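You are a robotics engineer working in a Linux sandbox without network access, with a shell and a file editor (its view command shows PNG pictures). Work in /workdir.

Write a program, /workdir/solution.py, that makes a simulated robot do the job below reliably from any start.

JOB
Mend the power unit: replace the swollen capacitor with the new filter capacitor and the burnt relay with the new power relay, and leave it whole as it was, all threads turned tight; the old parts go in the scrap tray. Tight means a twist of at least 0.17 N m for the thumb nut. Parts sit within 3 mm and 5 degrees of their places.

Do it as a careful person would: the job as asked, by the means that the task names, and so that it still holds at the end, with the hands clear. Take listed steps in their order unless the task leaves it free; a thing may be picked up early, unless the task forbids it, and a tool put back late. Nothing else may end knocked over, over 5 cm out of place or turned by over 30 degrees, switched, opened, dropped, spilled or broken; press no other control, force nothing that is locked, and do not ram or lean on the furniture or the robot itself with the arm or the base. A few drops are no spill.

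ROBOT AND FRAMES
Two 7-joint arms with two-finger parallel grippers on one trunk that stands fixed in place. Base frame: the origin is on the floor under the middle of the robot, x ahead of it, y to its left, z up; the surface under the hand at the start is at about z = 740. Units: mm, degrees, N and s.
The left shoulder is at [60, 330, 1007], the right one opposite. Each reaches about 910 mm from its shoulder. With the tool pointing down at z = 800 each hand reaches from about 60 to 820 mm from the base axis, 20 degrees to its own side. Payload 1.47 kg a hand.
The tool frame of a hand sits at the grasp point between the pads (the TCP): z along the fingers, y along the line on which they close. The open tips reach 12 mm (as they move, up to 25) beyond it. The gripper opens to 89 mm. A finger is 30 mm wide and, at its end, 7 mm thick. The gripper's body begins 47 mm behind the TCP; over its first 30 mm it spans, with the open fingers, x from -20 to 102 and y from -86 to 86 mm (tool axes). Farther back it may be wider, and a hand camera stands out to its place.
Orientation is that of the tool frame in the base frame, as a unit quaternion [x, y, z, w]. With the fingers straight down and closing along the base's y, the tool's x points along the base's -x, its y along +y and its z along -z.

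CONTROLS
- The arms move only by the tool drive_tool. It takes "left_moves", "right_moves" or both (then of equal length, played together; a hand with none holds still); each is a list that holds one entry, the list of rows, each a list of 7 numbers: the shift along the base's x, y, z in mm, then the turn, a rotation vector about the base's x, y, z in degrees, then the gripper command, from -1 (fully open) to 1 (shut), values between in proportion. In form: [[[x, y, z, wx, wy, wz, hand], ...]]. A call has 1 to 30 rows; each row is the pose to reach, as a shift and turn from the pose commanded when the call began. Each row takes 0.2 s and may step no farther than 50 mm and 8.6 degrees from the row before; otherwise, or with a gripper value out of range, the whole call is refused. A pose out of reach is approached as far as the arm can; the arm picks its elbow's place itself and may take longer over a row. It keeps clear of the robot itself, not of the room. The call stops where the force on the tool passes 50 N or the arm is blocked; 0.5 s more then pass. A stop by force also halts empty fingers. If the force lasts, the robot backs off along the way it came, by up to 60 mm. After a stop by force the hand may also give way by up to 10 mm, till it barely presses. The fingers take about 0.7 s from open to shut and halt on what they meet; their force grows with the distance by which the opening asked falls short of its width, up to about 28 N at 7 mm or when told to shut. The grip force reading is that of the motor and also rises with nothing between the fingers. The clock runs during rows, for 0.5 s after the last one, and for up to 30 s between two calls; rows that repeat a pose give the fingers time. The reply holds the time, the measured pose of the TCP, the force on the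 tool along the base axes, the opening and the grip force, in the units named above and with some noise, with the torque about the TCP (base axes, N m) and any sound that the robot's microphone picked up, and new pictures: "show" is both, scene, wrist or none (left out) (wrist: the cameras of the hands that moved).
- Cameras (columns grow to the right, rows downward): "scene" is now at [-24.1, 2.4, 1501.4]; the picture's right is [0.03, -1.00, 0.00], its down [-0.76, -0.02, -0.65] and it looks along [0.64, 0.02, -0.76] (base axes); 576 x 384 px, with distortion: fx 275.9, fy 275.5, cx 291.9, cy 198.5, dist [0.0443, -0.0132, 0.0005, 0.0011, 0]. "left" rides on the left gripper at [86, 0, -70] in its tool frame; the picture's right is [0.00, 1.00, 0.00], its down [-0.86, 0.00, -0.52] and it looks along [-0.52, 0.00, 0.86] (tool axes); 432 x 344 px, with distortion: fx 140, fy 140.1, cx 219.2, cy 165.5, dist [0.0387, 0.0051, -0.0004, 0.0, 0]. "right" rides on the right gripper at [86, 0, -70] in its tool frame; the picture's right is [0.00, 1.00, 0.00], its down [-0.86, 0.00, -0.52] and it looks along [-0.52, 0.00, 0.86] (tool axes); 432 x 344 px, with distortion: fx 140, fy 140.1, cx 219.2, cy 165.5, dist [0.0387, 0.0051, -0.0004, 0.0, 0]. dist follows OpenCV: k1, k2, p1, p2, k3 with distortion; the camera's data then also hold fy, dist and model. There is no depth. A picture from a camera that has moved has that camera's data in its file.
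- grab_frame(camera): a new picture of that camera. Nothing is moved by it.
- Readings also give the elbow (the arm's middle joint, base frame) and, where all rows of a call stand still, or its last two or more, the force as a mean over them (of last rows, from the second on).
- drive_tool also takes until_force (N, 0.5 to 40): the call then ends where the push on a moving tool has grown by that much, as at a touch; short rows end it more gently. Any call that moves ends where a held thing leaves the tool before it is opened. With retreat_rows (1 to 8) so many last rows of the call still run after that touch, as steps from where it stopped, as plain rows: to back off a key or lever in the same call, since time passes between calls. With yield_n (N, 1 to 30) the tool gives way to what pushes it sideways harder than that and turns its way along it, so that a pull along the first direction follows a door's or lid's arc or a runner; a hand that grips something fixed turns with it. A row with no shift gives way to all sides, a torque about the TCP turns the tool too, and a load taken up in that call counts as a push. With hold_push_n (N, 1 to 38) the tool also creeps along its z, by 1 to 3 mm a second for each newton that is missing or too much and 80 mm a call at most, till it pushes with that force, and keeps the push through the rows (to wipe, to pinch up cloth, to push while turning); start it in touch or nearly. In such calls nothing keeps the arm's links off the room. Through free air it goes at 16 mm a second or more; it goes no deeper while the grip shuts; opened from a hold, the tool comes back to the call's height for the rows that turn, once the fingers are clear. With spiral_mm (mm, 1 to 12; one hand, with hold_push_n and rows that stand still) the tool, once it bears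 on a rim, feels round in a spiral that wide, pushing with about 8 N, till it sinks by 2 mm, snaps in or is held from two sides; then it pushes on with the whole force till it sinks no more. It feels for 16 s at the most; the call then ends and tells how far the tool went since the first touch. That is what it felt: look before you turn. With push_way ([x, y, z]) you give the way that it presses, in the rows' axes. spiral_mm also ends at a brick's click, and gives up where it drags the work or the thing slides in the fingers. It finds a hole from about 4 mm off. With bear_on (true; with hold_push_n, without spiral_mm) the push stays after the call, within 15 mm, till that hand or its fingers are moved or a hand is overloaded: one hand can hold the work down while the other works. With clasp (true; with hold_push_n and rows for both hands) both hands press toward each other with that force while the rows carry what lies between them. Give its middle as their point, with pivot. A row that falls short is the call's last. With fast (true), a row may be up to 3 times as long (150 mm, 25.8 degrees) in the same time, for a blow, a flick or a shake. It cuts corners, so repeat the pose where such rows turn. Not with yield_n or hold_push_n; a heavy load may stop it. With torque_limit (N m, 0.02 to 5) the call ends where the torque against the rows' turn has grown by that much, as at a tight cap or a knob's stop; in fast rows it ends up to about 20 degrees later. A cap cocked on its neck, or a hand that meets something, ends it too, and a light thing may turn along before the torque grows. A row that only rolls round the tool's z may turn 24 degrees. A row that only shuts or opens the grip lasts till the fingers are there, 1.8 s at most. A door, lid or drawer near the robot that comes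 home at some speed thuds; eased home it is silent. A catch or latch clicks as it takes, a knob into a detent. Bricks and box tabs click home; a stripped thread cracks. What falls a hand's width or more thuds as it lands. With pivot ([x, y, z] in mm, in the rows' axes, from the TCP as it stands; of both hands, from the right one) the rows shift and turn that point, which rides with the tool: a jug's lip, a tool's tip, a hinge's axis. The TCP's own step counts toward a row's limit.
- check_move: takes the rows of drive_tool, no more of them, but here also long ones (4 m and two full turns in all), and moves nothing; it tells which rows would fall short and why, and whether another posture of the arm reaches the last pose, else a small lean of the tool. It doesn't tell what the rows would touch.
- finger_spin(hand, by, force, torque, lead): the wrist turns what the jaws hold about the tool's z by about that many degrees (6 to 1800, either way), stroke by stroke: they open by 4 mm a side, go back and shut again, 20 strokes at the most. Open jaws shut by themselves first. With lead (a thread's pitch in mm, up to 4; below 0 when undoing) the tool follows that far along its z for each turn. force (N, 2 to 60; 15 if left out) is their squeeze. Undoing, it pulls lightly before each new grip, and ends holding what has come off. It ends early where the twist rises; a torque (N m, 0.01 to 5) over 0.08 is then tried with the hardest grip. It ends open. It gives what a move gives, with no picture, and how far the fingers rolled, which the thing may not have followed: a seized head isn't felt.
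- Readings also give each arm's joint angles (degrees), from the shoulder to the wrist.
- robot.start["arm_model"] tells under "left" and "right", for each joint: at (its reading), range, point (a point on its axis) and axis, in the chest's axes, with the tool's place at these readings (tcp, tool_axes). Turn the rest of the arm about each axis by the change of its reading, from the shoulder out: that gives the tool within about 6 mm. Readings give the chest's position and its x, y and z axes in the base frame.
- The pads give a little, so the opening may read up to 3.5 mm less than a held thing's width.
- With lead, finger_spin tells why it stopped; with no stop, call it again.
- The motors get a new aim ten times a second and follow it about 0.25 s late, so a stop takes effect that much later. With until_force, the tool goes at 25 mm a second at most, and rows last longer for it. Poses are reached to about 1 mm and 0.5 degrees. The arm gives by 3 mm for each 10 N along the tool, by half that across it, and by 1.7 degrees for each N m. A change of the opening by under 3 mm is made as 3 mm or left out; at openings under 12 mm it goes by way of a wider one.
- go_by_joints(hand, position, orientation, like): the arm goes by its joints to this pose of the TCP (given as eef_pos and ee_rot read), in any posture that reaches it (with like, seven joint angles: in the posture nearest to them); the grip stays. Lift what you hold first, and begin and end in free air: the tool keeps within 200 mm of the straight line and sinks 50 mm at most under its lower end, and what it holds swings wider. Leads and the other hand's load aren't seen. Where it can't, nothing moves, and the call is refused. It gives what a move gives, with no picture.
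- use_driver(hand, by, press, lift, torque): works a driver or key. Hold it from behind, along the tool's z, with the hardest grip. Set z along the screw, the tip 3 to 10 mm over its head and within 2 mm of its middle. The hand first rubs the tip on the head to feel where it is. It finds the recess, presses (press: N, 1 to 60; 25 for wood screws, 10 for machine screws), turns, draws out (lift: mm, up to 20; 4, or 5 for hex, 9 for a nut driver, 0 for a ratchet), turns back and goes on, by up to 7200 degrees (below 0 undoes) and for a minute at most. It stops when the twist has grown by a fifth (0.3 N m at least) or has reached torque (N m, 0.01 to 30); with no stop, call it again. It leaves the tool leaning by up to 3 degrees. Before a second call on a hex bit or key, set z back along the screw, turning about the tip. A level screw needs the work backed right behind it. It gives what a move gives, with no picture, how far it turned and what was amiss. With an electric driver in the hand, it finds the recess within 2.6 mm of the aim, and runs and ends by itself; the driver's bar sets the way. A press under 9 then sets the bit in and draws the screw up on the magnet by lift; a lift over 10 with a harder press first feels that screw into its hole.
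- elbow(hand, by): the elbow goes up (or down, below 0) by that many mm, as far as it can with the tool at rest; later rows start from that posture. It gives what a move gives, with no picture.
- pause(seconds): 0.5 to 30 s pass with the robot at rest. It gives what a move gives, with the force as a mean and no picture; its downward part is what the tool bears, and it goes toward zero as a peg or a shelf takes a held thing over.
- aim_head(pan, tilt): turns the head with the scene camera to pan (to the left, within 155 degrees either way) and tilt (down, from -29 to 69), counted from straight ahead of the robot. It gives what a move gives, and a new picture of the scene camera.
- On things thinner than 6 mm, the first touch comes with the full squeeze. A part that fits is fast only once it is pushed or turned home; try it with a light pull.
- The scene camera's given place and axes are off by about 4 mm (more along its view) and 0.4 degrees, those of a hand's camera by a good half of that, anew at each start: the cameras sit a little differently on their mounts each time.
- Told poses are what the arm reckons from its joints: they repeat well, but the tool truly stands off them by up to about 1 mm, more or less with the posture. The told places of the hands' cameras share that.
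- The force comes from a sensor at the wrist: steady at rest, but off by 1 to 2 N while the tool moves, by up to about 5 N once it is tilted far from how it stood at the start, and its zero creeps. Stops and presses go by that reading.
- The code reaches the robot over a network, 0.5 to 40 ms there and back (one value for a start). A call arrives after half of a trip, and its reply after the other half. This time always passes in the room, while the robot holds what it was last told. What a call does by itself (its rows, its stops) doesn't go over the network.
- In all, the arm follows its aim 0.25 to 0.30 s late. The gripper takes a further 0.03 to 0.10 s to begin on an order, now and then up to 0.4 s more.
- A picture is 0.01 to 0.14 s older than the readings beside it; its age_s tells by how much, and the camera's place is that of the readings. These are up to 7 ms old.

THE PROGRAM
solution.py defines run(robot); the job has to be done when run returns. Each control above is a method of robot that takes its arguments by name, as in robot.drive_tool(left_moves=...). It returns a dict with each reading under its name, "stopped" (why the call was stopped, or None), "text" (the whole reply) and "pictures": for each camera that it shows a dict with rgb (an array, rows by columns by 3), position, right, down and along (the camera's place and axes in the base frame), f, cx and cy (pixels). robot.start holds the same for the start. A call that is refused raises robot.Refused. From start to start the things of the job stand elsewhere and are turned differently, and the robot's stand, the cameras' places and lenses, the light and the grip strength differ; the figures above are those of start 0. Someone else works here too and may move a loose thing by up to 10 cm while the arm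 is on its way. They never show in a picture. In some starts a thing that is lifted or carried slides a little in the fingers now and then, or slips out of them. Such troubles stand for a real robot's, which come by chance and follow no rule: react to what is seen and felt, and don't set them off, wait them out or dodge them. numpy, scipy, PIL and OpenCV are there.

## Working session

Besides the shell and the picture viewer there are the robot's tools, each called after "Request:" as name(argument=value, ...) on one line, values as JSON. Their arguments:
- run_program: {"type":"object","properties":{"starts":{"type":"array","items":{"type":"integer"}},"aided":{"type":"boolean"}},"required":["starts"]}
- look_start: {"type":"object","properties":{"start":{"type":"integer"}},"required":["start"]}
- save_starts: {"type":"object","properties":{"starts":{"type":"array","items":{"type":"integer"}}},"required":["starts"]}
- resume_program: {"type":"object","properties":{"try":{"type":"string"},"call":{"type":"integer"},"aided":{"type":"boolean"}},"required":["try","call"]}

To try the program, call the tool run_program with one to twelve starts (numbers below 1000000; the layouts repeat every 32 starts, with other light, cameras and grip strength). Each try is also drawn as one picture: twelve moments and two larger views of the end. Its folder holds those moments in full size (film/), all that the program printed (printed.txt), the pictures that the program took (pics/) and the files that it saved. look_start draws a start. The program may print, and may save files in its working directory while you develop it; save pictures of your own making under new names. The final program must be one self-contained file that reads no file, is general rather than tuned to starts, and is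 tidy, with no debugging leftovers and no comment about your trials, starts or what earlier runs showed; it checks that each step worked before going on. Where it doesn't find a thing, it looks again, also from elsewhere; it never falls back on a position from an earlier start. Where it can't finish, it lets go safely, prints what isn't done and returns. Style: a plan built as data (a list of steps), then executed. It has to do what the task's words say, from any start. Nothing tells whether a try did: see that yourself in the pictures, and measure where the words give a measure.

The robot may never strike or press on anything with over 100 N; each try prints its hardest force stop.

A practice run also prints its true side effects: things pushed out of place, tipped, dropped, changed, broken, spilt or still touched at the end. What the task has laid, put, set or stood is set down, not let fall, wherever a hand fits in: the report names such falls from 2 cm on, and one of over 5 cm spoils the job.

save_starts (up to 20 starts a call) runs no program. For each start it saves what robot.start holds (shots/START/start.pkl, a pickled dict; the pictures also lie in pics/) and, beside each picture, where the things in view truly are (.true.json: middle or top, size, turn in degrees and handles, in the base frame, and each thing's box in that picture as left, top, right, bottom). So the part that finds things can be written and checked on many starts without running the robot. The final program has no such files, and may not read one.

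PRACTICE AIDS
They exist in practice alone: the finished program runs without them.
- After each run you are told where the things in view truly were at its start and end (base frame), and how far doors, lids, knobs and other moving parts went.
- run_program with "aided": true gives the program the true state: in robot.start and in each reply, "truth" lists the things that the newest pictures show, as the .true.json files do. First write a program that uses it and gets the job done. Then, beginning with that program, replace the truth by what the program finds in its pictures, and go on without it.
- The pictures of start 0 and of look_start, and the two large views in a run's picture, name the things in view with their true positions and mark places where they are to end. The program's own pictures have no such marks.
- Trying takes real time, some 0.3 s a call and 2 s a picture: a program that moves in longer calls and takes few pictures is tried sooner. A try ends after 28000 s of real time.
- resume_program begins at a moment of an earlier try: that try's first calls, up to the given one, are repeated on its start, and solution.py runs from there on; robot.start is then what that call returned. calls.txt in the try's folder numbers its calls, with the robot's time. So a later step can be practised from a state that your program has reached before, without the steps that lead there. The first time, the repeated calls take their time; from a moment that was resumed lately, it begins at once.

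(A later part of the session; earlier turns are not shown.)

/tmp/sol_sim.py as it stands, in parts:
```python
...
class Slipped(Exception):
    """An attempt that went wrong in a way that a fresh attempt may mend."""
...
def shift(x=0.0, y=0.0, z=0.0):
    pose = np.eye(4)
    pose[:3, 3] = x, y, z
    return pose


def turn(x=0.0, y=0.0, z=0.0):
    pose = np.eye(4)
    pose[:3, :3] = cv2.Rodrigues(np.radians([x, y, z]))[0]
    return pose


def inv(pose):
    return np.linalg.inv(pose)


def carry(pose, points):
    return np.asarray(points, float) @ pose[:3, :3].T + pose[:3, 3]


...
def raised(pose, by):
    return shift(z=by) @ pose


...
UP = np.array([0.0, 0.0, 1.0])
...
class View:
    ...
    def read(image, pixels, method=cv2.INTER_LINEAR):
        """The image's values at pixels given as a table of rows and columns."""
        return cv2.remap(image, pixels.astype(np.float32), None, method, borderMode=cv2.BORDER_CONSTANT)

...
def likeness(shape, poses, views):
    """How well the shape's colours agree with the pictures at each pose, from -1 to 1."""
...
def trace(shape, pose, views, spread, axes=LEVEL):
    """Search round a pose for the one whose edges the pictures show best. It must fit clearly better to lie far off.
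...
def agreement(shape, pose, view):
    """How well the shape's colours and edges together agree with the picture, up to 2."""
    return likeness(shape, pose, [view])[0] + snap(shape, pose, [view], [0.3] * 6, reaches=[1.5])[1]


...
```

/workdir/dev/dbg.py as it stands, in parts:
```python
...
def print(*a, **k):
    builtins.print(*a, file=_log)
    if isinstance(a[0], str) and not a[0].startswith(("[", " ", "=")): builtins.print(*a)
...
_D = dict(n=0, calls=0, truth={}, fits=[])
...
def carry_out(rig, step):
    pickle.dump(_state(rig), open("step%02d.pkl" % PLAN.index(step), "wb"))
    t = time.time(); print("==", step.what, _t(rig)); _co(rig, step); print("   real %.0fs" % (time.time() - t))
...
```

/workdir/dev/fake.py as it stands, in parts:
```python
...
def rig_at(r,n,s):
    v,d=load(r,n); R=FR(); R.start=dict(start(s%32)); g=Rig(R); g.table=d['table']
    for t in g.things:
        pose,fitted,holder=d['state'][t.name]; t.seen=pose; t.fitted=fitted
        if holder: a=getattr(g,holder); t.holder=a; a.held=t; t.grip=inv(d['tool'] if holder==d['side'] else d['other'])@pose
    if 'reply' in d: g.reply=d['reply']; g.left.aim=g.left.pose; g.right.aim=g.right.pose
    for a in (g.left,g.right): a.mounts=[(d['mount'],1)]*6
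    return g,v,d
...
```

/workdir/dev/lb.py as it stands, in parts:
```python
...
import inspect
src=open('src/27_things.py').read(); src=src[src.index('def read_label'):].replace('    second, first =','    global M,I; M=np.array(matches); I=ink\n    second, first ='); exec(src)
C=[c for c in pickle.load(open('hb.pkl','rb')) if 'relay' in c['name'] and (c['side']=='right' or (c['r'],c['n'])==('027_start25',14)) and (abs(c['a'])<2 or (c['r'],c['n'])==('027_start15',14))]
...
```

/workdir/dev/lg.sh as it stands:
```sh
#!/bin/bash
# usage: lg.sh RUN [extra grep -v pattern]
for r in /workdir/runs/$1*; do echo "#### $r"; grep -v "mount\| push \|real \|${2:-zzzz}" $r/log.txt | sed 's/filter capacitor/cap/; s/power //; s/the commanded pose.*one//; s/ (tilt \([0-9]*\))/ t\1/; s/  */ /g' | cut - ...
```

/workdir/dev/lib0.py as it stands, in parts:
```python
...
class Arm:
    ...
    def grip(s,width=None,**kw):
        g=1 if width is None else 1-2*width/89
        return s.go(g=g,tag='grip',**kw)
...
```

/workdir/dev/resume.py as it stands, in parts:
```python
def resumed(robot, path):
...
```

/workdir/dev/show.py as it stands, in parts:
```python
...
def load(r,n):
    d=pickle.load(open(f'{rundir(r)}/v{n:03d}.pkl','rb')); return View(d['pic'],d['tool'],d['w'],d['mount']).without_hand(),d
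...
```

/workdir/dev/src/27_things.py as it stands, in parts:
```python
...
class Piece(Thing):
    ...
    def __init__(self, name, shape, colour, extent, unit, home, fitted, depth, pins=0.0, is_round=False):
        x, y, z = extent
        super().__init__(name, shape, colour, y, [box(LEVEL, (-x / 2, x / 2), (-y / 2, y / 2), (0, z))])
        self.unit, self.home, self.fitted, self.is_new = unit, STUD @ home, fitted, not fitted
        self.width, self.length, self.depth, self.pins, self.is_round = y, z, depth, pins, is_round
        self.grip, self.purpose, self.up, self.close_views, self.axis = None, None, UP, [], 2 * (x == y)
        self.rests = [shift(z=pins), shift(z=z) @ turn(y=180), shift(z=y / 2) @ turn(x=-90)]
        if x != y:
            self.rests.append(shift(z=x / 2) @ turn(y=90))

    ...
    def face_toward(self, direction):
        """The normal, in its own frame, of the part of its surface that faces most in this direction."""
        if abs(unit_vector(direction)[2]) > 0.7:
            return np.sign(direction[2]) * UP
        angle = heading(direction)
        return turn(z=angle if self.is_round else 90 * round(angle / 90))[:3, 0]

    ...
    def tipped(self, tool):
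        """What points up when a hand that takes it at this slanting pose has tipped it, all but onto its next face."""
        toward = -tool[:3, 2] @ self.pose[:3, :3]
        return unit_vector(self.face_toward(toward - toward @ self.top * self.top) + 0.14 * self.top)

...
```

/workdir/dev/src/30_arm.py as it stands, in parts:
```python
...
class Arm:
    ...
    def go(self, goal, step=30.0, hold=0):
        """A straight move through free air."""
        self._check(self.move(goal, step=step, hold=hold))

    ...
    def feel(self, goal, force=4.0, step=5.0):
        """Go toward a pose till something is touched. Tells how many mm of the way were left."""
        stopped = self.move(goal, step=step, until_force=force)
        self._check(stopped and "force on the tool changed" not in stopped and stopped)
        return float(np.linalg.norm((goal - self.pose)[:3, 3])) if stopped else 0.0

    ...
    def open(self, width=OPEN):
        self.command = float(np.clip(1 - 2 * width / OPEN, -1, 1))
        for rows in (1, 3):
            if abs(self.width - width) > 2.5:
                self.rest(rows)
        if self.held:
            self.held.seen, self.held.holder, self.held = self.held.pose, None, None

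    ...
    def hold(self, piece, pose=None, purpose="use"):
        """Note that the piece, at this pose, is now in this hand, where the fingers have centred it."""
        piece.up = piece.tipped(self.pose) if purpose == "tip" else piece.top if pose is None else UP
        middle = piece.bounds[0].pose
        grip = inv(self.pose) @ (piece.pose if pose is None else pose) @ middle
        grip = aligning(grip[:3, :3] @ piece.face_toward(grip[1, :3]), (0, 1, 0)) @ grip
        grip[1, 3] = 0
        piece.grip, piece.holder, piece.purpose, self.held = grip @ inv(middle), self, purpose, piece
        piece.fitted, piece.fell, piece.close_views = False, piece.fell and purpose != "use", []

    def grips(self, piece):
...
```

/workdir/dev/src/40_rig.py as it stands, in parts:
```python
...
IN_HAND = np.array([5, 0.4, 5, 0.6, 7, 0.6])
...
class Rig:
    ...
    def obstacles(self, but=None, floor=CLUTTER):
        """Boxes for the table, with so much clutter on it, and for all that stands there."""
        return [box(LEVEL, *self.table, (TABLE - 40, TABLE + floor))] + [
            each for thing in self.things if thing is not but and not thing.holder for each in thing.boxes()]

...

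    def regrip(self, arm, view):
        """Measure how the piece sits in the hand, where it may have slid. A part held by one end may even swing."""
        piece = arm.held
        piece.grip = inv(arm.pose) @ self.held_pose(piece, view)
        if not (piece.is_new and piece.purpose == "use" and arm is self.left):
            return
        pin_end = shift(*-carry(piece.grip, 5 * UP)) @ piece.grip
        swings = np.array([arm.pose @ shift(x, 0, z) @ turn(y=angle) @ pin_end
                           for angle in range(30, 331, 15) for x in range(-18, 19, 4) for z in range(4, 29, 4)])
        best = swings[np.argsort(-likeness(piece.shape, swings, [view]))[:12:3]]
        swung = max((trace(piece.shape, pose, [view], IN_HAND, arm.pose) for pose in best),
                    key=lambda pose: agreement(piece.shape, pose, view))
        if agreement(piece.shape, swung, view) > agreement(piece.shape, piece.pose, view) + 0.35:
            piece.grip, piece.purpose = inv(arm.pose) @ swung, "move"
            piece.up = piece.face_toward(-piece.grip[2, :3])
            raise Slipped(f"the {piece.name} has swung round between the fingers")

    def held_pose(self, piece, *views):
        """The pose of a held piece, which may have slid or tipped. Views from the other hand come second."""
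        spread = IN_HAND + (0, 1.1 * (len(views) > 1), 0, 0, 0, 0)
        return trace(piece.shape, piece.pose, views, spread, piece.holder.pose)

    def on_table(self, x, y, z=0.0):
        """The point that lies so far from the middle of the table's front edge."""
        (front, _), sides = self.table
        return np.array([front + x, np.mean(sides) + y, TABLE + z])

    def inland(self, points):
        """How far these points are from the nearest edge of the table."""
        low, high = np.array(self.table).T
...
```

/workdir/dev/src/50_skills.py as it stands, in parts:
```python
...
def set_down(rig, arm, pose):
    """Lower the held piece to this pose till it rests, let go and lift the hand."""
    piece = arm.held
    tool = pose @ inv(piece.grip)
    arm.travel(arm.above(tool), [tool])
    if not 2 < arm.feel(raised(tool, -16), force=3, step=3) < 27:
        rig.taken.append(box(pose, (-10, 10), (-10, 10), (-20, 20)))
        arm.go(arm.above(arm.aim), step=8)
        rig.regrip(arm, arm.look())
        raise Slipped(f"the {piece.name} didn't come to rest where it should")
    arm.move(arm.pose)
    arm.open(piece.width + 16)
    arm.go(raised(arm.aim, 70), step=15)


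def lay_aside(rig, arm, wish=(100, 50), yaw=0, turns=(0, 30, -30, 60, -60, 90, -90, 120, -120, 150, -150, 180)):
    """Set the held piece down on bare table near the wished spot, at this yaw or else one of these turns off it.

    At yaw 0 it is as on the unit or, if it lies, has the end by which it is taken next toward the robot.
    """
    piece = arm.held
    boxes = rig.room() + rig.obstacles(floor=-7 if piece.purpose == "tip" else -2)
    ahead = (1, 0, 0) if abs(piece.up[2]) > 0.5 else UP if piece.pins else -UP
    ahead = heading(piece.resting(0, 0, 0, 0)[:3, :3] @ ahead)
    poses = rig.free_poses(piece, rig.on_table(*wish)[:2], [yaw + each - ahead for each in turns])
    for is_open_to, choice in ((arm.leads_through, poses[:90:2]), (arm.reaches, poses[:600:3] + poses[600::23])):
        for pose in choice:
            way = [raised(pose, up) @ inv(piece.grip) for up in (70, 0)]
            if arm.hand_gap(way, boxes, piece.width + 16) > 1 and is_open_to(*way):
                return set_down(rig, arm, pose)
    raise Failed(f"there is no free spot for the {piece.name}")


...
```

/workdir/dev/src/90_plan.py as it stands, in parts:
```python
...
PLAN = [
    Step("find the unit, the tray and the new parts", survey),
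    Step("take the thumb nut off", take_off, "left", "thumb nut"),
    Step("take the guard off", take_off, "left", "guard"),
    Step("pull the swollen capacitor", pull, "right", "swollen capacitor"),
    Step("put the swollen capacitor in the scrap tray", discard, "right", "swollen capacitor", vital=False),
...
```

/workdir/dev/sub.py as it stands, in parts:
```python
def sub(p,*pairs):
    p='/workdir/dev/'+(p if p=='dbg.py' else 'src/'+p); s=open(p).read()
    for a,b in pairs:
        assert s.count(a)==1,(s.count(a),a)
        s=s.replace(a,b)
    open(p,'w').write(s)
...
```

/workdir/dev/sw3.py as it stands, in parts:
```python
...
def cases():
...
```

```bash
cd /workdir; dev/lg.sh 051_start249 | grep -n -B14 -A14 "missed the" | cut -c1-200; dev/lg.sh 051_start252 | grep -B8 -A8 "come to rest" | cut -c1-200;  dev/lg.sh 051_start251 | grep -B8 -A12 "slipped out" | cut -c1-200
```

```text
54-[192 352s] shut right 26.1 grip 27.7 [ 0. -0.9 0.7]
55-[193 353s] drive_tool {'heard': 'pop'} None z 828.1 w 26.1
56-== put the burnt relay in the scrap tray [194 354s]
57-[197 360s] v15 held burnt relay moved [-0.4 0. -0.5] [ 0. 0.8 -0. ] ERR [0.7 0.4 0.1] yaw 0.4 t0
58-[197 360s] v15 spot scrap tray at [ 644. -135.9 752.2] yaw 144.2 tilt 0 ERR [-0. 1.1 1.2] yaw -179.8 t0 [1.39, 1.17, 1.16] 0.2s
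59- feel set_down short 16.0
60-[206 369s] v16 spot scrap tray at [ 644.2 -137.3 751.1] yaw 144.0 tilt 0 ERR [ 0.2 -0.3 0.1] yaw -180.0 t0 [1.38, 1.38, 1.38] 0.3s
61- tray 74 124 True
62-== plug in the relay [206 369s]
63-[218 389s] v17 spot relay at [818.8 234.8 752.9] yaw 28.1 tilt 90 ERR [ 0.8 -0.2 -0.1] yaw 1.1 t90 [1.59, 1.59, 1.58] 1.0s
64- traced at [818.6 234.9 752.7] yaw 28.1 tilt 91 ERR [ 0.6 -0.1 -0.3] yaw 1.1 t90
65-[222 393s] v18 spot relay at [818. 233.9 752.9] yaw 27.2 tilt 91 ERR [-0. -1.1 -0.1] yaw 0.2 t90 [1.75, 1.75, 1.75] 1.0s
66- traced at [818.3 234.5 752.6] yaw 27.6 tilt 92 ERR [ 0.3 -0.5 -0.4] yaw 0.6 t90
67-[226 400s] shut left 0.0 grip 22.5 [ 0.1 -0.2 -0.2]
68:plug in the relay: the left hand missed the power relay
69-[234 410s] v19 spot relay at [868.3 266.9 753.4] yaw 25.2 tilt 90 ERR [-0.7 -1.1 0.4] yaw 145.2 t90 [1.85, 1.85, 1.85] 0.9s
70- traced at [868.4 266.9 753.7] yaw 25.3 tilt 91 ERR [-0.6 -1.1 0.7] yaw 145.3 t90
71-[238 414s] v20 spot relay at [866.7 266. 753.8] yaw 27.0 tilt 90 ERR [-2.3 -2. 0.8] yaw 147.0 t90 [1.9, 1.87, 1.79] 1.0s
72- traced at [866.9 266.2 754.5] yaw 27.1 tilt 92 ERR [-2.1 -1.8 1.5] yaw 147.1 t90
73-[242 422s] shut left 26.1 grip 28.0 [ 0.1 -0.3 -0.3]
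74-[245 424s] v21 held relay moved [-0.1 0. 1.1] [0. 0.6 0. ] ERR [ 1.8 -1.8 -1.5] yaw 63.8 t90
75- pick left ('move', array([ 8.1, 31.5, 26.2]))
76- carried in 2 calls: least x over edge 100, top 43
77- feel set_down short 16.8
78-[255 442s] v22 spot relay at [535.5 199.5 754.6] yaw -179.4 tilt 90 ERR [ 0.5 -1.5 1.6] yaw 0.6 t90 [1.68, 1.66, 1.66] 0.8s
79- traced at [535.7 199.5 754.5] yaw -179.5 tilt 91 ERR [ 0.7 -1.5 1.5] yaw 0.5 t90
80-[260 449s] v23 spot relay at [534. 199.8 754.1] yaw 179.4 tilt 90 ERR [-1. -1.2 1.1] yaw -0.6 t90 [1.59, 1.59, 1.59] 0.8s
81- traced at [534.8 199.8 753.1] yaw 179.4 tilt 91 ERR [-0.2 -1.2 0.1] yaw -0.6 t90
82-[264 456s] shut left 26.1 grip 28.0 [ 0. -0. -0.1]
 carried in 2 calls: least x over edge 70, top 32
 feel set_down short 18.6
== take the guard off [48 138s]
[53 145s] v4 spot unit at [615.4 80.1 785.3] yaw -90.0 tilt 0 ERR [0.4 0.1 0.3] yaw -0.0 t0 [1.28, 1.28, 1.26] 0.4s
[58 152s] shut left 56.2 grip 26.6 [-0.4 -0.1 0.4]
 carried in 3 calls: least x over edge 70, top 92
 feel set_down short 28.7
[67 178s] v5 held guard moved [ 0.2 -0.1 12.8] [ 0.9 -0.6 0.6] ERR [-0.2 -0.6 0.3] yaw -0.7 t0
take the guard off: the guard didn't come to rest where it should
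 feel set_down short 16.1
== pull the swollen capacitor [74 191s]
[86 207s] v6 spot unit at [615.5 81.4 786.6] yaw -90.0 tilt 0 ERR [0.5 1.4 1.6] yaw -0.0 t0 [1.52, 1.51, 1.48] 0.7s
[91 213s] shut right 30.0 grip 26.7 [ 0.2 -1.6 0.7]
[92 215s] drive_tool {'heard': 'pop'} None z 836.0 w 29.6
== put the swollen capacitor in the scrap tray [93 216s]
[96 221s] v7 held swollen capacitor moved [-1.2 -0. 1.3] [-0. 2.7 -0. ] ERR [-0.8 -0.5 0.2] yaw -5.8 t0
[96 221s] v7 spot scrap tray at [ 591.4 -103.5 750.9] yaw 163.4 tilt 0 ERR [ 2.4 -0.5 -0.1] yaw -179.6 t0 [1.41, 1.4, 1.39] 0.3s
 traced at [601.1 283.4 753.8] yaw 45.6 tilt 90 ERR [ 1.1 8.4 -4.2] yaw 101.6 t90
[249 433s] v24 spot relay at [597.1 272.7 753.7] yaw -45.2 tilt 90 ERR [-2.9 -2.3 -4.3] yaw 10.8 t90 [1.34, 1.33, 1.3] 0.8s
 traced at [599.7 275.4 757.5] yaw -44.7 tilt 89 ERR [-0.3 0.4 -0.5] yaw 11.3 t90
[252 438s] v25 spot relay at [600. 275.6 757.5] yaw -44.9 tilt 89 ERR [ 0. 0.6 -0.5] yaw 11.1 t90 [1.45, 1.45, 1.44] 0.9s
 traced at [600. 275.5 757.8] yaw -44.4 tilt 90 ERR [ 0. 0.5 -0.2] yaw 11.6 t90
 feel pick_up short 5.0
[256 445s] shut left 26.5 grip 28.3 [0.3 1. 3.5]
[257 446s] drive_tool {} stopped in row 3 (left hand): the held thing left the tool; z 797.2 w 0.0
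plug in the relay: the power relay slipped out of the left hand
[264 455s] v26 spot relay at [596.2 275.1 759.2] yaw 47.2 tilt 0 ERR [-5.8 3.1 1.2] yaw 111.2 t90 [1.68, 1.68, 1.65] 0.9s
[267 457s] v27 spot relay at [596.2 275.3 759.5] yaw -40.8 tilt 0 ERR [-5.8 3.3 1.5] yaw 23.2 t90 [1.63, 1.63, 1.62] 1.0s
 traced at [596.1 275.5 757.3] yaw -41.2 tilt 2 ERR [-5.9 3.5 -0.7] yaw 22.8 t90
[272 466s] v28 spot relay at [607.9 266.8 753.7] yaw -48.9 tilt 90 ERR [ 5.9 -5.2 -4.3] yaw 15.1 t90 [1.62, 1.61, 1.6] 1.5s
 traced at [607.8 267.2 753.9] yaw -48.7 tilt 89 ERR [ 5.8 -4.8 -4.1] yaw 15.3 t90
[276 472s] v29 spot relay at [601.5 272.8 757.2] yaw -42.6 tilt 90 ERR [-0.5 0.8 -0.8] yaw 21.4 t90 [1.4, 1.39, 1.3] 1.0s
 traced at [601.6 272.7 757.4] yaw -41.8 tilt 89 ERR [-0.4 0.7 -0.6] yaw 22.2 t90
[279 474s] v30 spot relay at [601. 272.8 757. ] yaw -42.4 tilt 90 ERR [-1. 0.8 -1. ] yaw 21.6 t90 [1.44, 1.43, 1.42] 1.1s
 traced at [602.3 272.1 758.6] yaw -42.1 tilt 90 ERR [0.3 0.1 0.6] yaw 21.9 t90
 feel pick_up short 4.0
[283 482s] shut left 26.0 grip 27.3 [0.2 0.2 1.1]
[286 483s] v31 held relay moved [ 0.2 -0. 0.2] [ 0. -0.5 -0. ] ERR [ 0.3 0.1 -0.1] yaw 0.9 t89
```

```bash
cd /workdir/dev; cp -r src src_v10; cat > /tmp/e.py <<'E'
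from sub import *
s=open('src/40_rig.py').read()
a=s.index('    def regrip(self'); b=s.index('    def on_table(')
s=s[:a]+'''    def regrip(self, arm, view):
        """Measure how the piece sits in the hand."""
        arm.held.grip = inv(arm.pose) @ self.held_pose(arm.held, view)

    def held_pose(self, piece, *views):
        """The pose of a held piece, which may have slid or tipped. Views from the other hand come second.

        A new part may even swing round, as the left hand holds it by one end. Then it has to be taken afresh.
        """
        tool, spread = piece.holder.pose, IN_HAND + (0, 1.1 * (len(views) > 1), 0, 0, 0, 0)
        pose = trace(piece.shape, piece.pose, views, spread, tool)
        if not (piece.is_new and piece.holder is self.left):
            return pose

        def merit(each):
            return np.mean([agreement(piece.shape, each, view) for view in views])

        pin_end = shift(*-carry(piece.grip, 5 * UP)) @ piece.grip
        swings = np.array([tool @ shift(x, 0, z) @ turn(y=angle) @ pin_end
                           for angle in range(15, 346, 15) for x in range(-18, 19, 4) for z in range(4, 29, 4)])
        best = swings[np.argsort(-likeness(piece.shape, swings, views))[:18:3]]
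        swung = max((trace(piece.shape, each, views, spread, tool) for each in best), key=merit)
        if merit(swung) < merit(pose) + 0.27:
            return pose
        piece.grip, piece.purpose = inv(tool) @ swung, "move"
        piece.up = piece.face_toward(-piece.grip[2, :3])
        raise Slipped(f"the {piece.name} has swung round between the fingers")

'''+s[b:]
open('src/40_rig.py','w').write(s)
sub('src/50_skills.py',('''    """Lower the held piece to this pose till it rests, let go and lift the hand."""
''','''    """Lower the held piece to this pose till it rests, let go and lift the hand.

    If it touches down too early, something may be in the way. If it does so elsewhere too, it is just held askew.
    """
'''),
('''    if not 2 < arm.feel(raised(tool, -16), force=3, step=3) < 27:
        rig.taken''','''    short = arm.feel(raised(tool, -16), force=3, step=3)
    if short < 2 or short > 27 and not piece.balked:
        piece.balked = True
        rig.taken'''),
('''    arm.open(piece.width + 16)
    arm.go(raised(arm.aim, 70), step=15)
''','''    arm.open(piece.width + 16)
    piece.fell = piece.fell or short > 27
    arm.go(raised(arm.aim, 70), step=15)
'''))
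sub('src/30_arm.py',('''        piece.fitted, piece.fell, piece.close_views = False, piece.fell and purpose != "use", []
''','''        piece.fitted, piece.fell, piece.balked, piece.close_views = False, piece.fell and purpose != "use", False, []
'''))
sub('src/27_things.py',('''        self.grip, self.purpose, self.up, self.close_views, self.axis = None, None, UP, [], 2 * (x == y)
''','''        self.grip, self.purpose, self.up, self.balked = None, None, UP, False
        self.close_views, self.axis = [], 2 * (x == y)
'''))
E
PYTHONPATH=. python3 /tmp/e.py; ./build.sh; cat > sw4.py <<'E'
from sw3 import *
def one(a):
    r,ns,name=a; g,v,d=rig_at(r,ns[-1],int(r.split('start')[1])); p=g.pieces[name]; t=d['truth'][name]
    views=[load(r,n)[0] for n in ns]
    if 'reply' not in d: return None
    try: q=g.held_pose(p,*views); s=False
    except Slipped: q=p.pose; s=True
    return r,ns,s,round(np.linalg.norm(carry(q,(0,0,(p.length-p.pins)/2))-t['centre'])),round(np.degrees(np.arccos(q[2,2]))-t['tilt'])
if __name__=='__main__':
    R=[x for x in mp.Pool(2).map(one,cases()) if x]; print(len(R))
    for x in R:
        if (x[2] and '225' not in x[0]) or (not x[2] and (x[3]>4 or abs(x[4])>8)): print(x)
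E
python3 sw4.py; cat resume.py; cat x7.py; ls ../runs/051_start240 | grep -v "^[fv][0-9]" | head -40
```

```text
347
('051_start240', (21,), False, 9, -26)
('051_start240', (21, 22), False, 9, -26)
('051_start240', (21, 23), True, 3, 0)
('051_start240', (21, 24), False, 14, -26)
('051_start240', (21, 25), False, 9, -26)
('051_start240', (21, 26), True, 1, -1)
('051_start240', (21, 27), True, 3, 0)
('051_start240', (21, 28), False, 10, -26)
('051_start240', (29,), True, 4, 17)
('051_start240', (30,), True, 3, 6)
('051_start240', (31,), True, 5, 17)
('051_start240', (32,), True, 3, 6)
('051_start240', (33,), True, 5, 17)

def resumed(robot, path):
    st = pickle.load(open("/workdir/runs/" + path, "rb"))
    if "full" in st: st = st["full"]
    _D.update(start=st["start"], calls=st["calls"], n=st["n"])
    class Stub: start = st["start"]
    g = Rig(Stub); g.robot, g.reply = robot, st["reply"]
    g.table = st['table']; g.scrap = st['scrap']; g.taken = [Box(*b) for b in st['taken']]
    for t in g.things:
        t.seen, t.fitted, h, t.grip = st['things'][t.name]
        t.__dict__.update(st.get("more", {}).get(t.name, dict(purpose="use")))
        if h: t.holder = getattr(g, h); t.holder.held = t
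    for a in (g.left, g.right): a.aim, a.command, a.mounts = st['arms'][a.side]
    for raw in st["overview"] or []:
        v = View(*raw).without_hand(); v.raw = raw; g.overview.append(v)
    return g
def truth(rig, name, what=""):
    t = [t for t in rig.reply.get("truth", []) if t["name"] == name]
    print("   T", _t(rig), what, t and (t[0]["centre"], t[0]["yaw"], t[0]["tilt"]), "L", rig.left.force, rig.left.width, "R", rig.right.force, rig.right.width)
def go_on(robot, path, first, last=None):
    g = resumed(robot, path)
    global Rig
    PLAN_ALL = list(PLAN)
    for step in PLAN_ALL[first:last]:
        try: carry_out(g, step)
        except Failed as trouble:
            print(f"Can't {step.what}: {trouble}."); break
def roll_of(rig, part, what=""):
    t = [t for t in rig.reply.get("truth", []) if t["name"] == part.name]
    if not t: return print("   no truth", what)
    t = t[0]; P = part.pose; rs = np.arange(-40, 40, .2); h = np.array([heading(-(P @ turn(z=r))[:3, 1]) for r in rs]); k = np.abs(wrap(h - t["yaw"])).argmin()
    print("   R", _t(rig), what, "roll %.1f" % rs[k], "tilt %.1f/%d" % (np.degrees(np.arccos(np.clip(P[2, 2], -1, 1))), t["tilt"]), (t["centre"] - carry(P, (0, 0, (part.length - part.pins) / 2))) @ P[:3, :3], "g", P[2, :3], "w", part.holder.width)

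def _run(robot):
    rig = resumed(robot, "043_start238/v013.pkl"); rig.reply = robot.start; L = rig.left; L.aim = L.pose; out = []
    p = over(620, 250, 950); rig.call("go_by_joints", hand="left", position=p[:3, 3].tolist(), orientation=[0, 1, 0, 0])
    for by in (0, -40):
        if by: rig.call("elbow", hand="left", by=by)
        r = robot.aim_head(pan=45, tilt=45); out.append((r["pictures"]["scene"], L.joints))
    pickle.dump(out, open("head.pkl", "wb"))
calls.txt
film
film.png
log.txt
pics
printed.txt
solution.py
step00.pkl
step01.pkl
step02.pkl
step03.pkl
step04.pkl
step05.pkl
step06.pkl
step07.pkl
step08.pkl
trouble276.pkl
trouble284.pkl
trouble293.pkl
trouble308.pkl
trouble315.pkl
trouble322.pkl
trouble324.pkl
trouble326.pkl
trouble328.pkl
trouble330.pkl
trouble332.pkl
trouble337.pkl
trouble338.pklTraceback (most recent call last):
  File "/tmp/e.py", line 34, in <module>
    sub('src/50_skills.py',('''    """Lower the held piece to this pose till it rests, let go and lift the hand."""
    ~~~^^^^^^^^^^^^^^^^^^^^^^^^^^^^^^^^^^^^^^^^^^^^^^^^^^^^^^^^^^^^^^^^^^^^^^^^^^^^^^^^^^^^^^^^^^^^^^^^^^^^^^^^^^^^
    ''','''    """Lower the held piece to this pose till it rests, let go and lift the hand.
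    ^^^^^^^^^^^^^^^^^^^^^^^^^^^^^^^^^^^^^^^^^^^^^^^^^^^^^^^^^^^^^^^^^^^^^^^^^^^^^^^^^^^^^^^^
    ...<13 lines>...
        arm.go(raised(arm.aim, 70), step=15)
        ^^^^^^^^^^^^^^^^^^^^^^^^^^^^^^^^^^^^
    '''))
    ^^^^^
  File "/workdir/dev/sub.py", line 2, in sub
    p='/workdir/dev/'+(p if p=='dbg.py' else 'src/'+p); s=open(p).read()
                                                          ~~~~^^^
FileNotFoundError: [Errno 2] No such file or directory: '/workdir/dev/src/src/50_skills.py'
```

```bash
cd /workdir/dev; python3 - <<'E'
s=open('/tmp/e.py').read()
s="from sub import *\n"+s[s.index("sub('src/50_skills.py'"):].replace("sub('src/","sub('")
open('/tmp/e.py','w').write(s)
E
PYTHONPATH=. python3 /tmp/e.py; cat > x7.py <<'E'

def _run(robot):
    rig = resumed(robot, "051_start240/v021.pkl"); rig.overview = resumed(robot, "051_start240/step08.pkl").overview
    _D.update(calls=249, n=21)
    carry_out(rig, PLAN[8])
E
cd ..; dev/build.sh dev/dbg.py dev/quick.py dev/resume.py dev/x7.py
```

```text
(no output)
```

Request:
resume_program(try="051_start240", call=249, aided=true)

```text
start 240: the program ran to its end; ended at 440 s after 16 calls; force stops 0; side effects: psu relay is still touched; picture: runs/052_start240/film.png
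truly, at the start (base frame, mm): vented guard middle [665.0, 32.0, 795.0], turned -90.0 degrees; filter capacitor middle [526.0, 148.0, 755.0], turned -153.0 degrees; power relay middle [626.0, 234.0, 756.0], turned -82.0 degrees; thumb nut middle [665.0, 32.0, 829.0], turned -90.0 degrees; burnt relay middle [634.0, 32.0, 788.0], turned -90.0 degrees; psu scrap top [577.0, -110.0, 744.0], turned 16.0 degrees; scrap tray middle [577.0, -110.0, 751.0], turned 16.0 degrees; microfibre cloth middle [623.0, -512.0, 853.0], its own corners [[530.0, -415.0, 853.0], [524.0, -600.0, 853.0], [710.0, -607.0, 853.0], [716.0, -422.0, 853.0]], 100% lying open; power unit middle [665.0, 80.0, 785.0], turned -90.0 degrees; spares holder middle [675.0, 287.0, 747.0], turned -82.0 degrees
truly, at the end (base frame, mm): vented guard middle [541.0, 280.0, 768.0], turned -180.0 degrees; filter capacitor middle [694.0, 31.0, 791.0], turned -91.0 degrees; power relay middle [560.0, 28.0, 808.0], turned 89.0 degrees; thumb nut middle [496.0, 24.0, 746.0], turned -134.0 degrees; swollen capacitor middle [600.0, -146.0, 759.0], turned 107.0 degrees; burnt relay middle [543.0, -130.0, 763.0], turned -74.0 degrees; psu scrap top [576.0, -120.0, 744.0], turned 16.0 degrees; power unit middle [664.0, 79.0, 785.0], turned -91.0 degrees; scrap tray middle [576.0, -120.0, 751.0], turned 16.0 degrees; spares holder middle [675.0, 287.0, 747.0], turned -82.0 degrees; leaflet middle [924.0, 3.0, 873.0], turned -88.0 degrees
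plug in the power relay: the power relay has swung round between the fingers
Traceback (most recent call last):
  File "solution.py", line 2288, in run
    try: _run(robot)
         ~~~~^^^^^^^
  File "solution.py", line 2348, in _run
    carry_out(rig, PLAN[8])
    ~~~~~~~~~^^^^^^^^^^^^^^
  File "solution.py", line 2252, in carry_out
    t = time.time(); print("==", step.what, _t(rig)); _co(rig, step); print("   real %.0fs" % (time.time() - t))
                                                      ~~~^^^^^^^^^^^
  File "solution.py", line 2113, in carry_out
    return step.action(rig, *arguments)
           ~~~~~~~~~~~^^^^^^^^^^^^^^^^^
  File "solution.py", line 2057, in renew
    fetch(rig, arm.other, part)
    ~~~~~^^^^^^^^^^^^^^^^^^^^^^
  File "solution.py", line 1733, in fetch
    lay_aside(rig, piece.holder, (100, 50 if arm is rig.left else -250), yaw)
    ~~~~~~~~~^^^^^^^^^^^^^^^^^^^^^^^^^^^^^^^^^^^^^^^^^^^^^^^^^^^^^^^^^^^^^^^^
  File "solution.py", line 1678, in lay_aside
    raise Failed(f"there is no free spot for the {piece.name}")
<run_path>.Failed: there is no free spot for the power relay
```

```bash
cd /workdir/dev; cat > /tmp/e.py <<'E'
from sub import *
sub('40_rig.py',('''        piece.up = piece.face_toward(-piece.grip[2, :3])
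''','''        piece.up = -piece.grip[2, :3]
'''))
sub('50_skills.py',('''rig.obstacles(floor=-7 if piece.purpose == "tip" else -2)''','''rig.obstacles(floor=-10)'''))
E
PYTHONPATH=. python3 /tmp/e.py; cd ..; dev/build.sh dev/dbg.py dev/quick.py dev/resume.py dev/x7.py
```

```text
(no output)
```

Request:
resume_program(try="051_start240", call=249, aided=true)

```text
start 240: the program ran to its end; ended at 574 s after 113 calls; force stops 0; side effects: none; picture: runs/053_start240/film.png
truly, at the start (base frame, mm): vented guard middle [665.0, 32.0, 795.0], turned -90.0 degrees; filter capacitor middle [526.0, 148.0, 755.0], turned -153.0 degrees; power relay middle [626.0, 234.0, 756.0], turned -82.0 degrees; thumb nut middle [665.0, 32.0, 829.0], turned -90.0 degrees; burnt relay middle [634.0, 32.0, 788.0], turned -90.0 degrees; psu scrap top [577.0, -110.0, 744.0], turned 16.0 degrees; scrap tray middle [577.0, -110.0, 751.0], turned 16.0 degrees; microfibre cloth middle [623.0, -512.0, 853.0], its own corners [[530.0, -415.0, 853.0], [524.0, -600.0, 853.0], [710.0, -607.0, 853.0], [716.0, -422.0, 853.0]], 100% lying open; power unit middle [665.0, 80.0, 785.0], turned -90.0 degrees; spares holder middle [675.0, 287.0, 747.0], turned -82.0 degrees
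truly, at the end (base frame, mm): vented guard middle [541.0, 280.0, 768.0], turned -180.0 degrees; filter capacitor middle [694.0, 31.0, 791.0], turned -91.0 degrees; power relay middle [632.0, 32.0, 788.0], turned -91.0 degrees; thumb nut middle [496.0, 24.0, 746.0], turned -134.0 degrees; swollen capacitor middle [600.0, -146.0, 759.0], turned 107.0 degrees; burnt relay middle [543.0, -130.0, 763.0], turned -74.0 degrees; psu scrap top [576.0, -120.0, 744.0], turned 16.0 degrees; power unit middle [664.0, 79.0, 785.0], turned -91.0 degrees; scrap tray middle [576.0, -120.0, 751.0], turned 16.0 degrees; leaflet middle [924.0, 3.0, 873.0], turned -88.0 degrees; spares holder middle [675.0, 287.0, 747.0], turned -82.0 degrees
plug in the power relay: the power relay has swung round between the fingers
```

```bash
cd /workdir; dev/lg.sh 053 | cut -c1-190
```

```text
#### /workdir/runs/053_start240
== plug in the relay [249 419s]
[254 423s] v22 held relay moved [-1.6 0. -0.3] [ 0. 5.4 -0. ] ERR [ 2. -0.4 -9.4] yaw 0.9 t87
 key False 0.0
[260 433s] v23 held relay moved [-0.1 -0. 0. ] [-0. -0.2 0. ] ERR [ 1.8 -0.4 -9.3] yaw 0.9 t87
 key False 0.0
[263 437s] v24 held relay moved [-0.2 0.1 0.2] [ 0. -0.1 0. ] ERR [ 1.7 -0.4 -9.2] yaw 0.8 t87
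 key False 0.0
[267 444s] v25 held relay moved [-0.5 0.1 1.7] [0. 4.2 0. ] ERR [ 1.4 -0.2 -7.8] yaw -0.1 t87
 key False 0.0
[270 449s] v26 held relay moved [-1.6 -0.1 1.1] [ 0. 0.3 -0. ] ERR [-0.1 -0.3 -9. ] yaw -0.1 t87
 key False 0.0
[273 455s] v27 held relay moved [-0.2 0.2 -0.2] [ 0. -0.3 -0. ] ERR [ 1.3 -0.1 -10.2] yaw -0.1 t87
 key False 0.0
plug in the relay: the power relay has swung round between the fingers
 feel set_down short 13.6
[296 491s] v29 spot relay at [529.2 86. 753.7] yaw -1.0 tilt 90 ERR [-0.8 1. 0.7] yaw 180.0 t90 [1.65, 1.65, 1.33] 0.6s
 traced at [529. 86.1 753.8] yaw -0.9 tilt 90 ERR [-1. 1.1 0.8] yaw -179.9 t90
[300 494s] v30 spot relay at [530.9 85.1 754.9] yaw -1.2 tilt 90 ERR [0.9 0.1 1.9] yaw 179.8 t90 [1.64, 1.56, 1.55] 0.6s
 traced at [530.9 85.6 755.9] yaw -1.4 tilt 97 ERR [0.9 0.6 2.9] yaw 179.6 t90
[304 501s] shut left 26.0 grip 27.8 [0.1 0.4 0.6]
[307 502s] v31 held relay moved [-0.2 0. 0.8] [-0. 0.4 -0. ] ERR [ 0.7 -0.6 -1.8] yaw 121.5 t90
 pick left ('use', array([-10.6, 1.1, 178.4]))
 carried in 2 calls: least x over edge 120, top 75
[312 512s] v32 held relay moved [ 0.3 -0. 1.3] [-0. -3.5 0. ] ERR [ 1.4 -0.4 -1.3] yaw -1.1 t50
 key False 0.0
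[318 522s] v33 held relay moved [-0.2 0.7 0.1] [ 0. -0.2 -0. ] ERR [ 1.1 0.3 -1.2] yaw -0.1 t50
 key True 0.0
[319 523s] v33 held relay moved [-0.2 0.7 0.1] [ 0. -0.2 -0. ] ERR [ 1.1 0.3 -1.2] yaw -0.1 t50
[323 528s] shut right 26.4 grip 28.0 [ 0.2 -0.9 0.8]
 carried in 8 calls: least x over edge 121, top 88
[340 546s] v34 held relay moved [1. 0. 2.7] [0. 2.1 0. ] ERR [ 1.3 -0.1 -0.5] yaw 0.1 t0
[340 546s] v34 spot unit at [664.7 79.6 785.7] yaw -90.9 tilt 0 ERR [0.7 0.6 0.7] yaw 0.1 t0 [1.65, 1.65, 1.64] 0.6s
 sockets [-0.2 -0. 0. ]
 [343 550s] touch [0. 0. 3.] xyh [ 0.8 -0.1 8.2] rot [ 0.1 -0.4 2.8] F [2.4 0.1 0.3] T [ -80. -460. -60.] ([632.0, 32.0, 797.0], -88.0, 1)
 [344 552s] sweep -6 -> -1.6 xyh [0.8 0.3 7. ] rot [-0.1 -0.5 -1.6] F [ 0.6 -0.1 1.2] T [ 30. -70. 100.] ([633.0, 32.0, 795.0], -92.0, 1)
 [345 553s] sweep 6 -> 1.1 xyh [0.8 0.4 7. ] rot [-0.1 -0.6 1.1] F [0.6 0.3 2.2] T [-10. -10. -60.] ([633.0, 32.0, 795.0], -90.0, 1)
[358 568s] drive_tool {'heard': 'snap'} None z 817.5 w 26.0
 [359 571s] let go xyh [ 0.8 0.2 -0.2] rot [ 0.1 -1.3 0.2] F [ 1.3 1.4 -2.9] T [ 10. -40. -30.] ([632.0, 32.0, 788.0], -91.0, 0)
```

```bash
cd /workdir; dev/build.sh; awk 'length>120{print FILENAME": "FNR": "$0}' dev/src/*.py; python3 -m pyflakes solution.py 2>&1 | head; cat dev/src/20_chain.py; cat dev/build.sh; python3 - <<'E'
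import re,collections
s=open('/workdir/solution.py').read()
names=set(re.findall(r'def (\w+)',s))|set(re.findall(r'^([A-Z_]+)\b',s,re.M))|set(re.findall(r'self\.(\w+)',s))
print([n for n in names if len(re.findall(r'\b'+n+r'\b',s))<2])
E
```

```text
dev/src/20_chain.py: 67:         """A spread of postures that reach the pose, with the elbow above the wrist's line and the forearm not turned over."""
dev/src/30_arm.py: 309:             ways = (self._direct_way(poses, winding, boxes, least) for winding in (0, 360, -360)[:3 if self.held else 1])
python3.13: No module named pyflakes
# ---------------------------------------------------------------- arm geometry

OPEN = 89.0
FINGER_HALF = 15.0
LINKS = 11


def tip_reach(width):
    """How far the fingertips stand beyond the TCP at this opening."""
    return float(np.interp(width, [0, 22, 36, 45, 60, 75, 89], [24.6, 25.4, 24.7, 23.7, 21.1, 17.2, 12.3]))


def hand_balls(width):
    """Balls (x, y, z, radius) in the tool frame that cover the fingers, the body and the camera."""
    tip, half = tip_reach(width), width / 2
    balls = [(0, 0, -140, 48), (-36, 0, -100, 27), (86, 0, -70, 26), (50, 0, -100, 24)]
    for side in (-1, 1):
        balls += [(x, side * (half + 4), tip - back, 4.5) for x in (-11, 0, 11) for back in (4.5, 12, 20, 28, 36)]
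        balls += [(x, side * (half + 8), tip - back, 5.5) for x in (-5, 5) for back in (19, 28, 36)]
        balls += [(0, side * (half + 10), tip - 46, 14), (0, side * (half + 24), tip - 63, 19),
                  (0, side * 24, -80, 33), (0, side * 20, -112, 38)]
    return np.array(balls, float)


class Chain:
    """The joints of one arm. Its methods take many postures at once, one to a row."""

    def __init__(self, start, side):
        model = start["arm_model"][side]
        chest = np.eye(4)
        chest[:3, :3], chest[:3, 3] = np.array(start["chest axes"]).T, start["chest position"]
        self.zero, self.mirror = np.array(model["at"]), 1 if side == "left" else -1
        self.low, self.high = np.array(model["range"]).T
        self.points = carry(chest, model["point"])
        self.axes = unit_vector(model["axis"]) @ chest[:3, :3].T
        self.tool = np.eye(4)
        self.tool[:3, :3] = Rot.from_matrix(np.array(model["tool_axes"]).T).as_matrix()
        self.tool[:3, 3] = model["tcp"]
        self.tool = chest @ self.tool
        self.cross = np.array([np.cross(np.eye(3), axis) for axis in self.axes])

    def forward(self, postures):
        """The tool poses, and the points and axes of the joints."""
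        angles = np.radians(np.atleast_2d(postures) - self.zero)[..., None, None]
        turns = np.eye(3) + np.sin(angles) * self.cross + (1 - np.cos(angles)) * (self.cross @ self.cross)
        links = np.tile(np.eye(4), turns.shape[:2] + (1, 1))
        links[..., :3, :3] = turns
        links[..., :3, 3] = self.points - np.einsum("njab,jb->nja", turns, self.points)
        for joint in range(1, 7):
            links[:, joint] = links[:, joint - 1] @ links[:, joint]
        points = np.einsum("njab,jb->nja", links[..., :3, :3], self.points) + links[..., :3, 3]
        axes = np.einsum("njab,jb->nja", links[..., :3, :3], self.axes)
        return links[:, 6] @ self.tool, points, axes

    def _toward(self, postures, pose, damping):
        """The least change of the joints that leads toward the pose, and how far off the tool is."""
        tools, points, axes = self.forward(postures)
        lever = 200.0
        jacobian = np.concatenate([np.cross(axes, tools[:, None, :3, 3] - points), lever * axes], -1)
        off = np.c_[pose[..., :3, 3] - tools[:, :3, 3],
                    lever * Rot.from_matrix(pose[..., :3, :3] @ tools[:, :3, :3].transpose(0, 2, 1)).as_rotvec()]
        normal = jacobian.transpose(0, 2, 1) @ jacobian + damping ** 2 * np.eye(6)
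        change = (jacobian @ np.linalg.solve(normal, off[..., None]))[..., 0]
        return np.degrees(change), np.linalg.norm(off, axis=1)

    def postures(self, pose, near):
        """A spread of postures that reach the pose, with the elbow above the wrist's line and the forearm not turned over."""
        bearing = heading(pose[:3, 3] - self.points[0]) * np.sign(self.axes[0, 2])
        found = np.array([near] + [[bearing - 0.6 * swivel, 35, swivel, 90, wrist, 70, near[6]]
                                   for swivel in range(-120, 121, 15) for wrist in (-70, 0, 70)], float)
        for _ in range(28):
            change, off = self._toward(found, pose, 8.0)
            found += change * np.minimum(1, 25 / (np.abs(change).max(1, keepdims=True) + 1e-9))
        found = wrap(found)
        return found[(off < 0.5) & (self.play(found) > 3) & (np.abs(found[:, 4]) < 125)]

    def follow(self, postures, poses):
        """The postures that the controller passes while the tool moves through these poses."""
        postures, path = np.atleast_2d(postures).astype(float), []
        for pose in poses:
            for _ in range(2):
                change, off = self._toward(postures, pose, 2.0)
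                postures = postures + np.clip(change, -15, 15)
            path.append(np.where(off[:, None] < 3, postures, self.high))
        return np.stack(path, 1)

    def play(self, postures):
        """How far the joint nearest to its end is from that end."""
        return np.minimum(postures - self.low, self.high - postures).min(-1)

    def balls(self, postures, hand):
        """The middles and radii of balls that cover the arm: LINKS of them, then the given ones of the hand."""
        tools, points, axes = self.forward(postures)
        shoulder, elbow, wrist, flange = points[:, 0], points[:, 3], points[:, 5], points[:, 6]
        upper, forearm = (axis * np.sign(np.sum(axis * along, 1, keepdims=True))
                          for axis, along in ((axes[:, 2], elbow - shoulder), (axes[:, 4], wrist - elbow)))
        bracket = self.mirror * axes[:, 3]
        links = [(shoulder + 140 * upper, 65), (shoulder + 255 * upper - 10 * bracket, 52),
                 (elbow - 20 * bracket, 55), (elbow + 72 * bracket, 58),
                 (wrist - 255 * forearm + 68 * bracket, 55), (wrist - 230 * forearm, 55),
                 (wrist - 140 * forearm, 52), (wrist - 25 * forearm + 50 * axes[:, 5], 48),
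                 (wrist - 25 * forearm - 50 * axes[:, 5], 48), (flange - 110 * tools[:, :3, 2], 55),
                 (flange - 40 * tools[:, :3, 2], 50)]
        held = hand[:, :3] @ tools[:, :3, :3].transpose(0, 2, 1) + tools[:, None, :3, 3]
        middles = np.concatenate([np.stack([middle for middle, _ in links], 1), held], 1)
        return middles, np.r_[[radius for _, radius in links], hand[:, 3]]


def poses_between(first, last, step=15.0, angle=6.0, least=1):
    """Poses along the straight way from one pose to another, without the first."""
    way, spin = last[:3, 3] - first[:3, 3], rotvec(last @ inv(first))
    count = max(least, int(np.ceil(max(np.linalg.norm(way) / step, np.linalg.norm(spin) / angle) - 1e-6)))
    poses = []
    for share in np.arange(1, count + 1) / count:
        pose = turn(*spin * share) @ first
        pose[:3, 3] = first[:3, 3] + way * share
        poses.append(pose)
    return poses


#!/bin/bash
cd /workdir; cat dev/src/*.py "$@" > solution.py; python3 -c "import ast;ast.parse(open('solution.py').read())"
['__add__', 'on_level']
```

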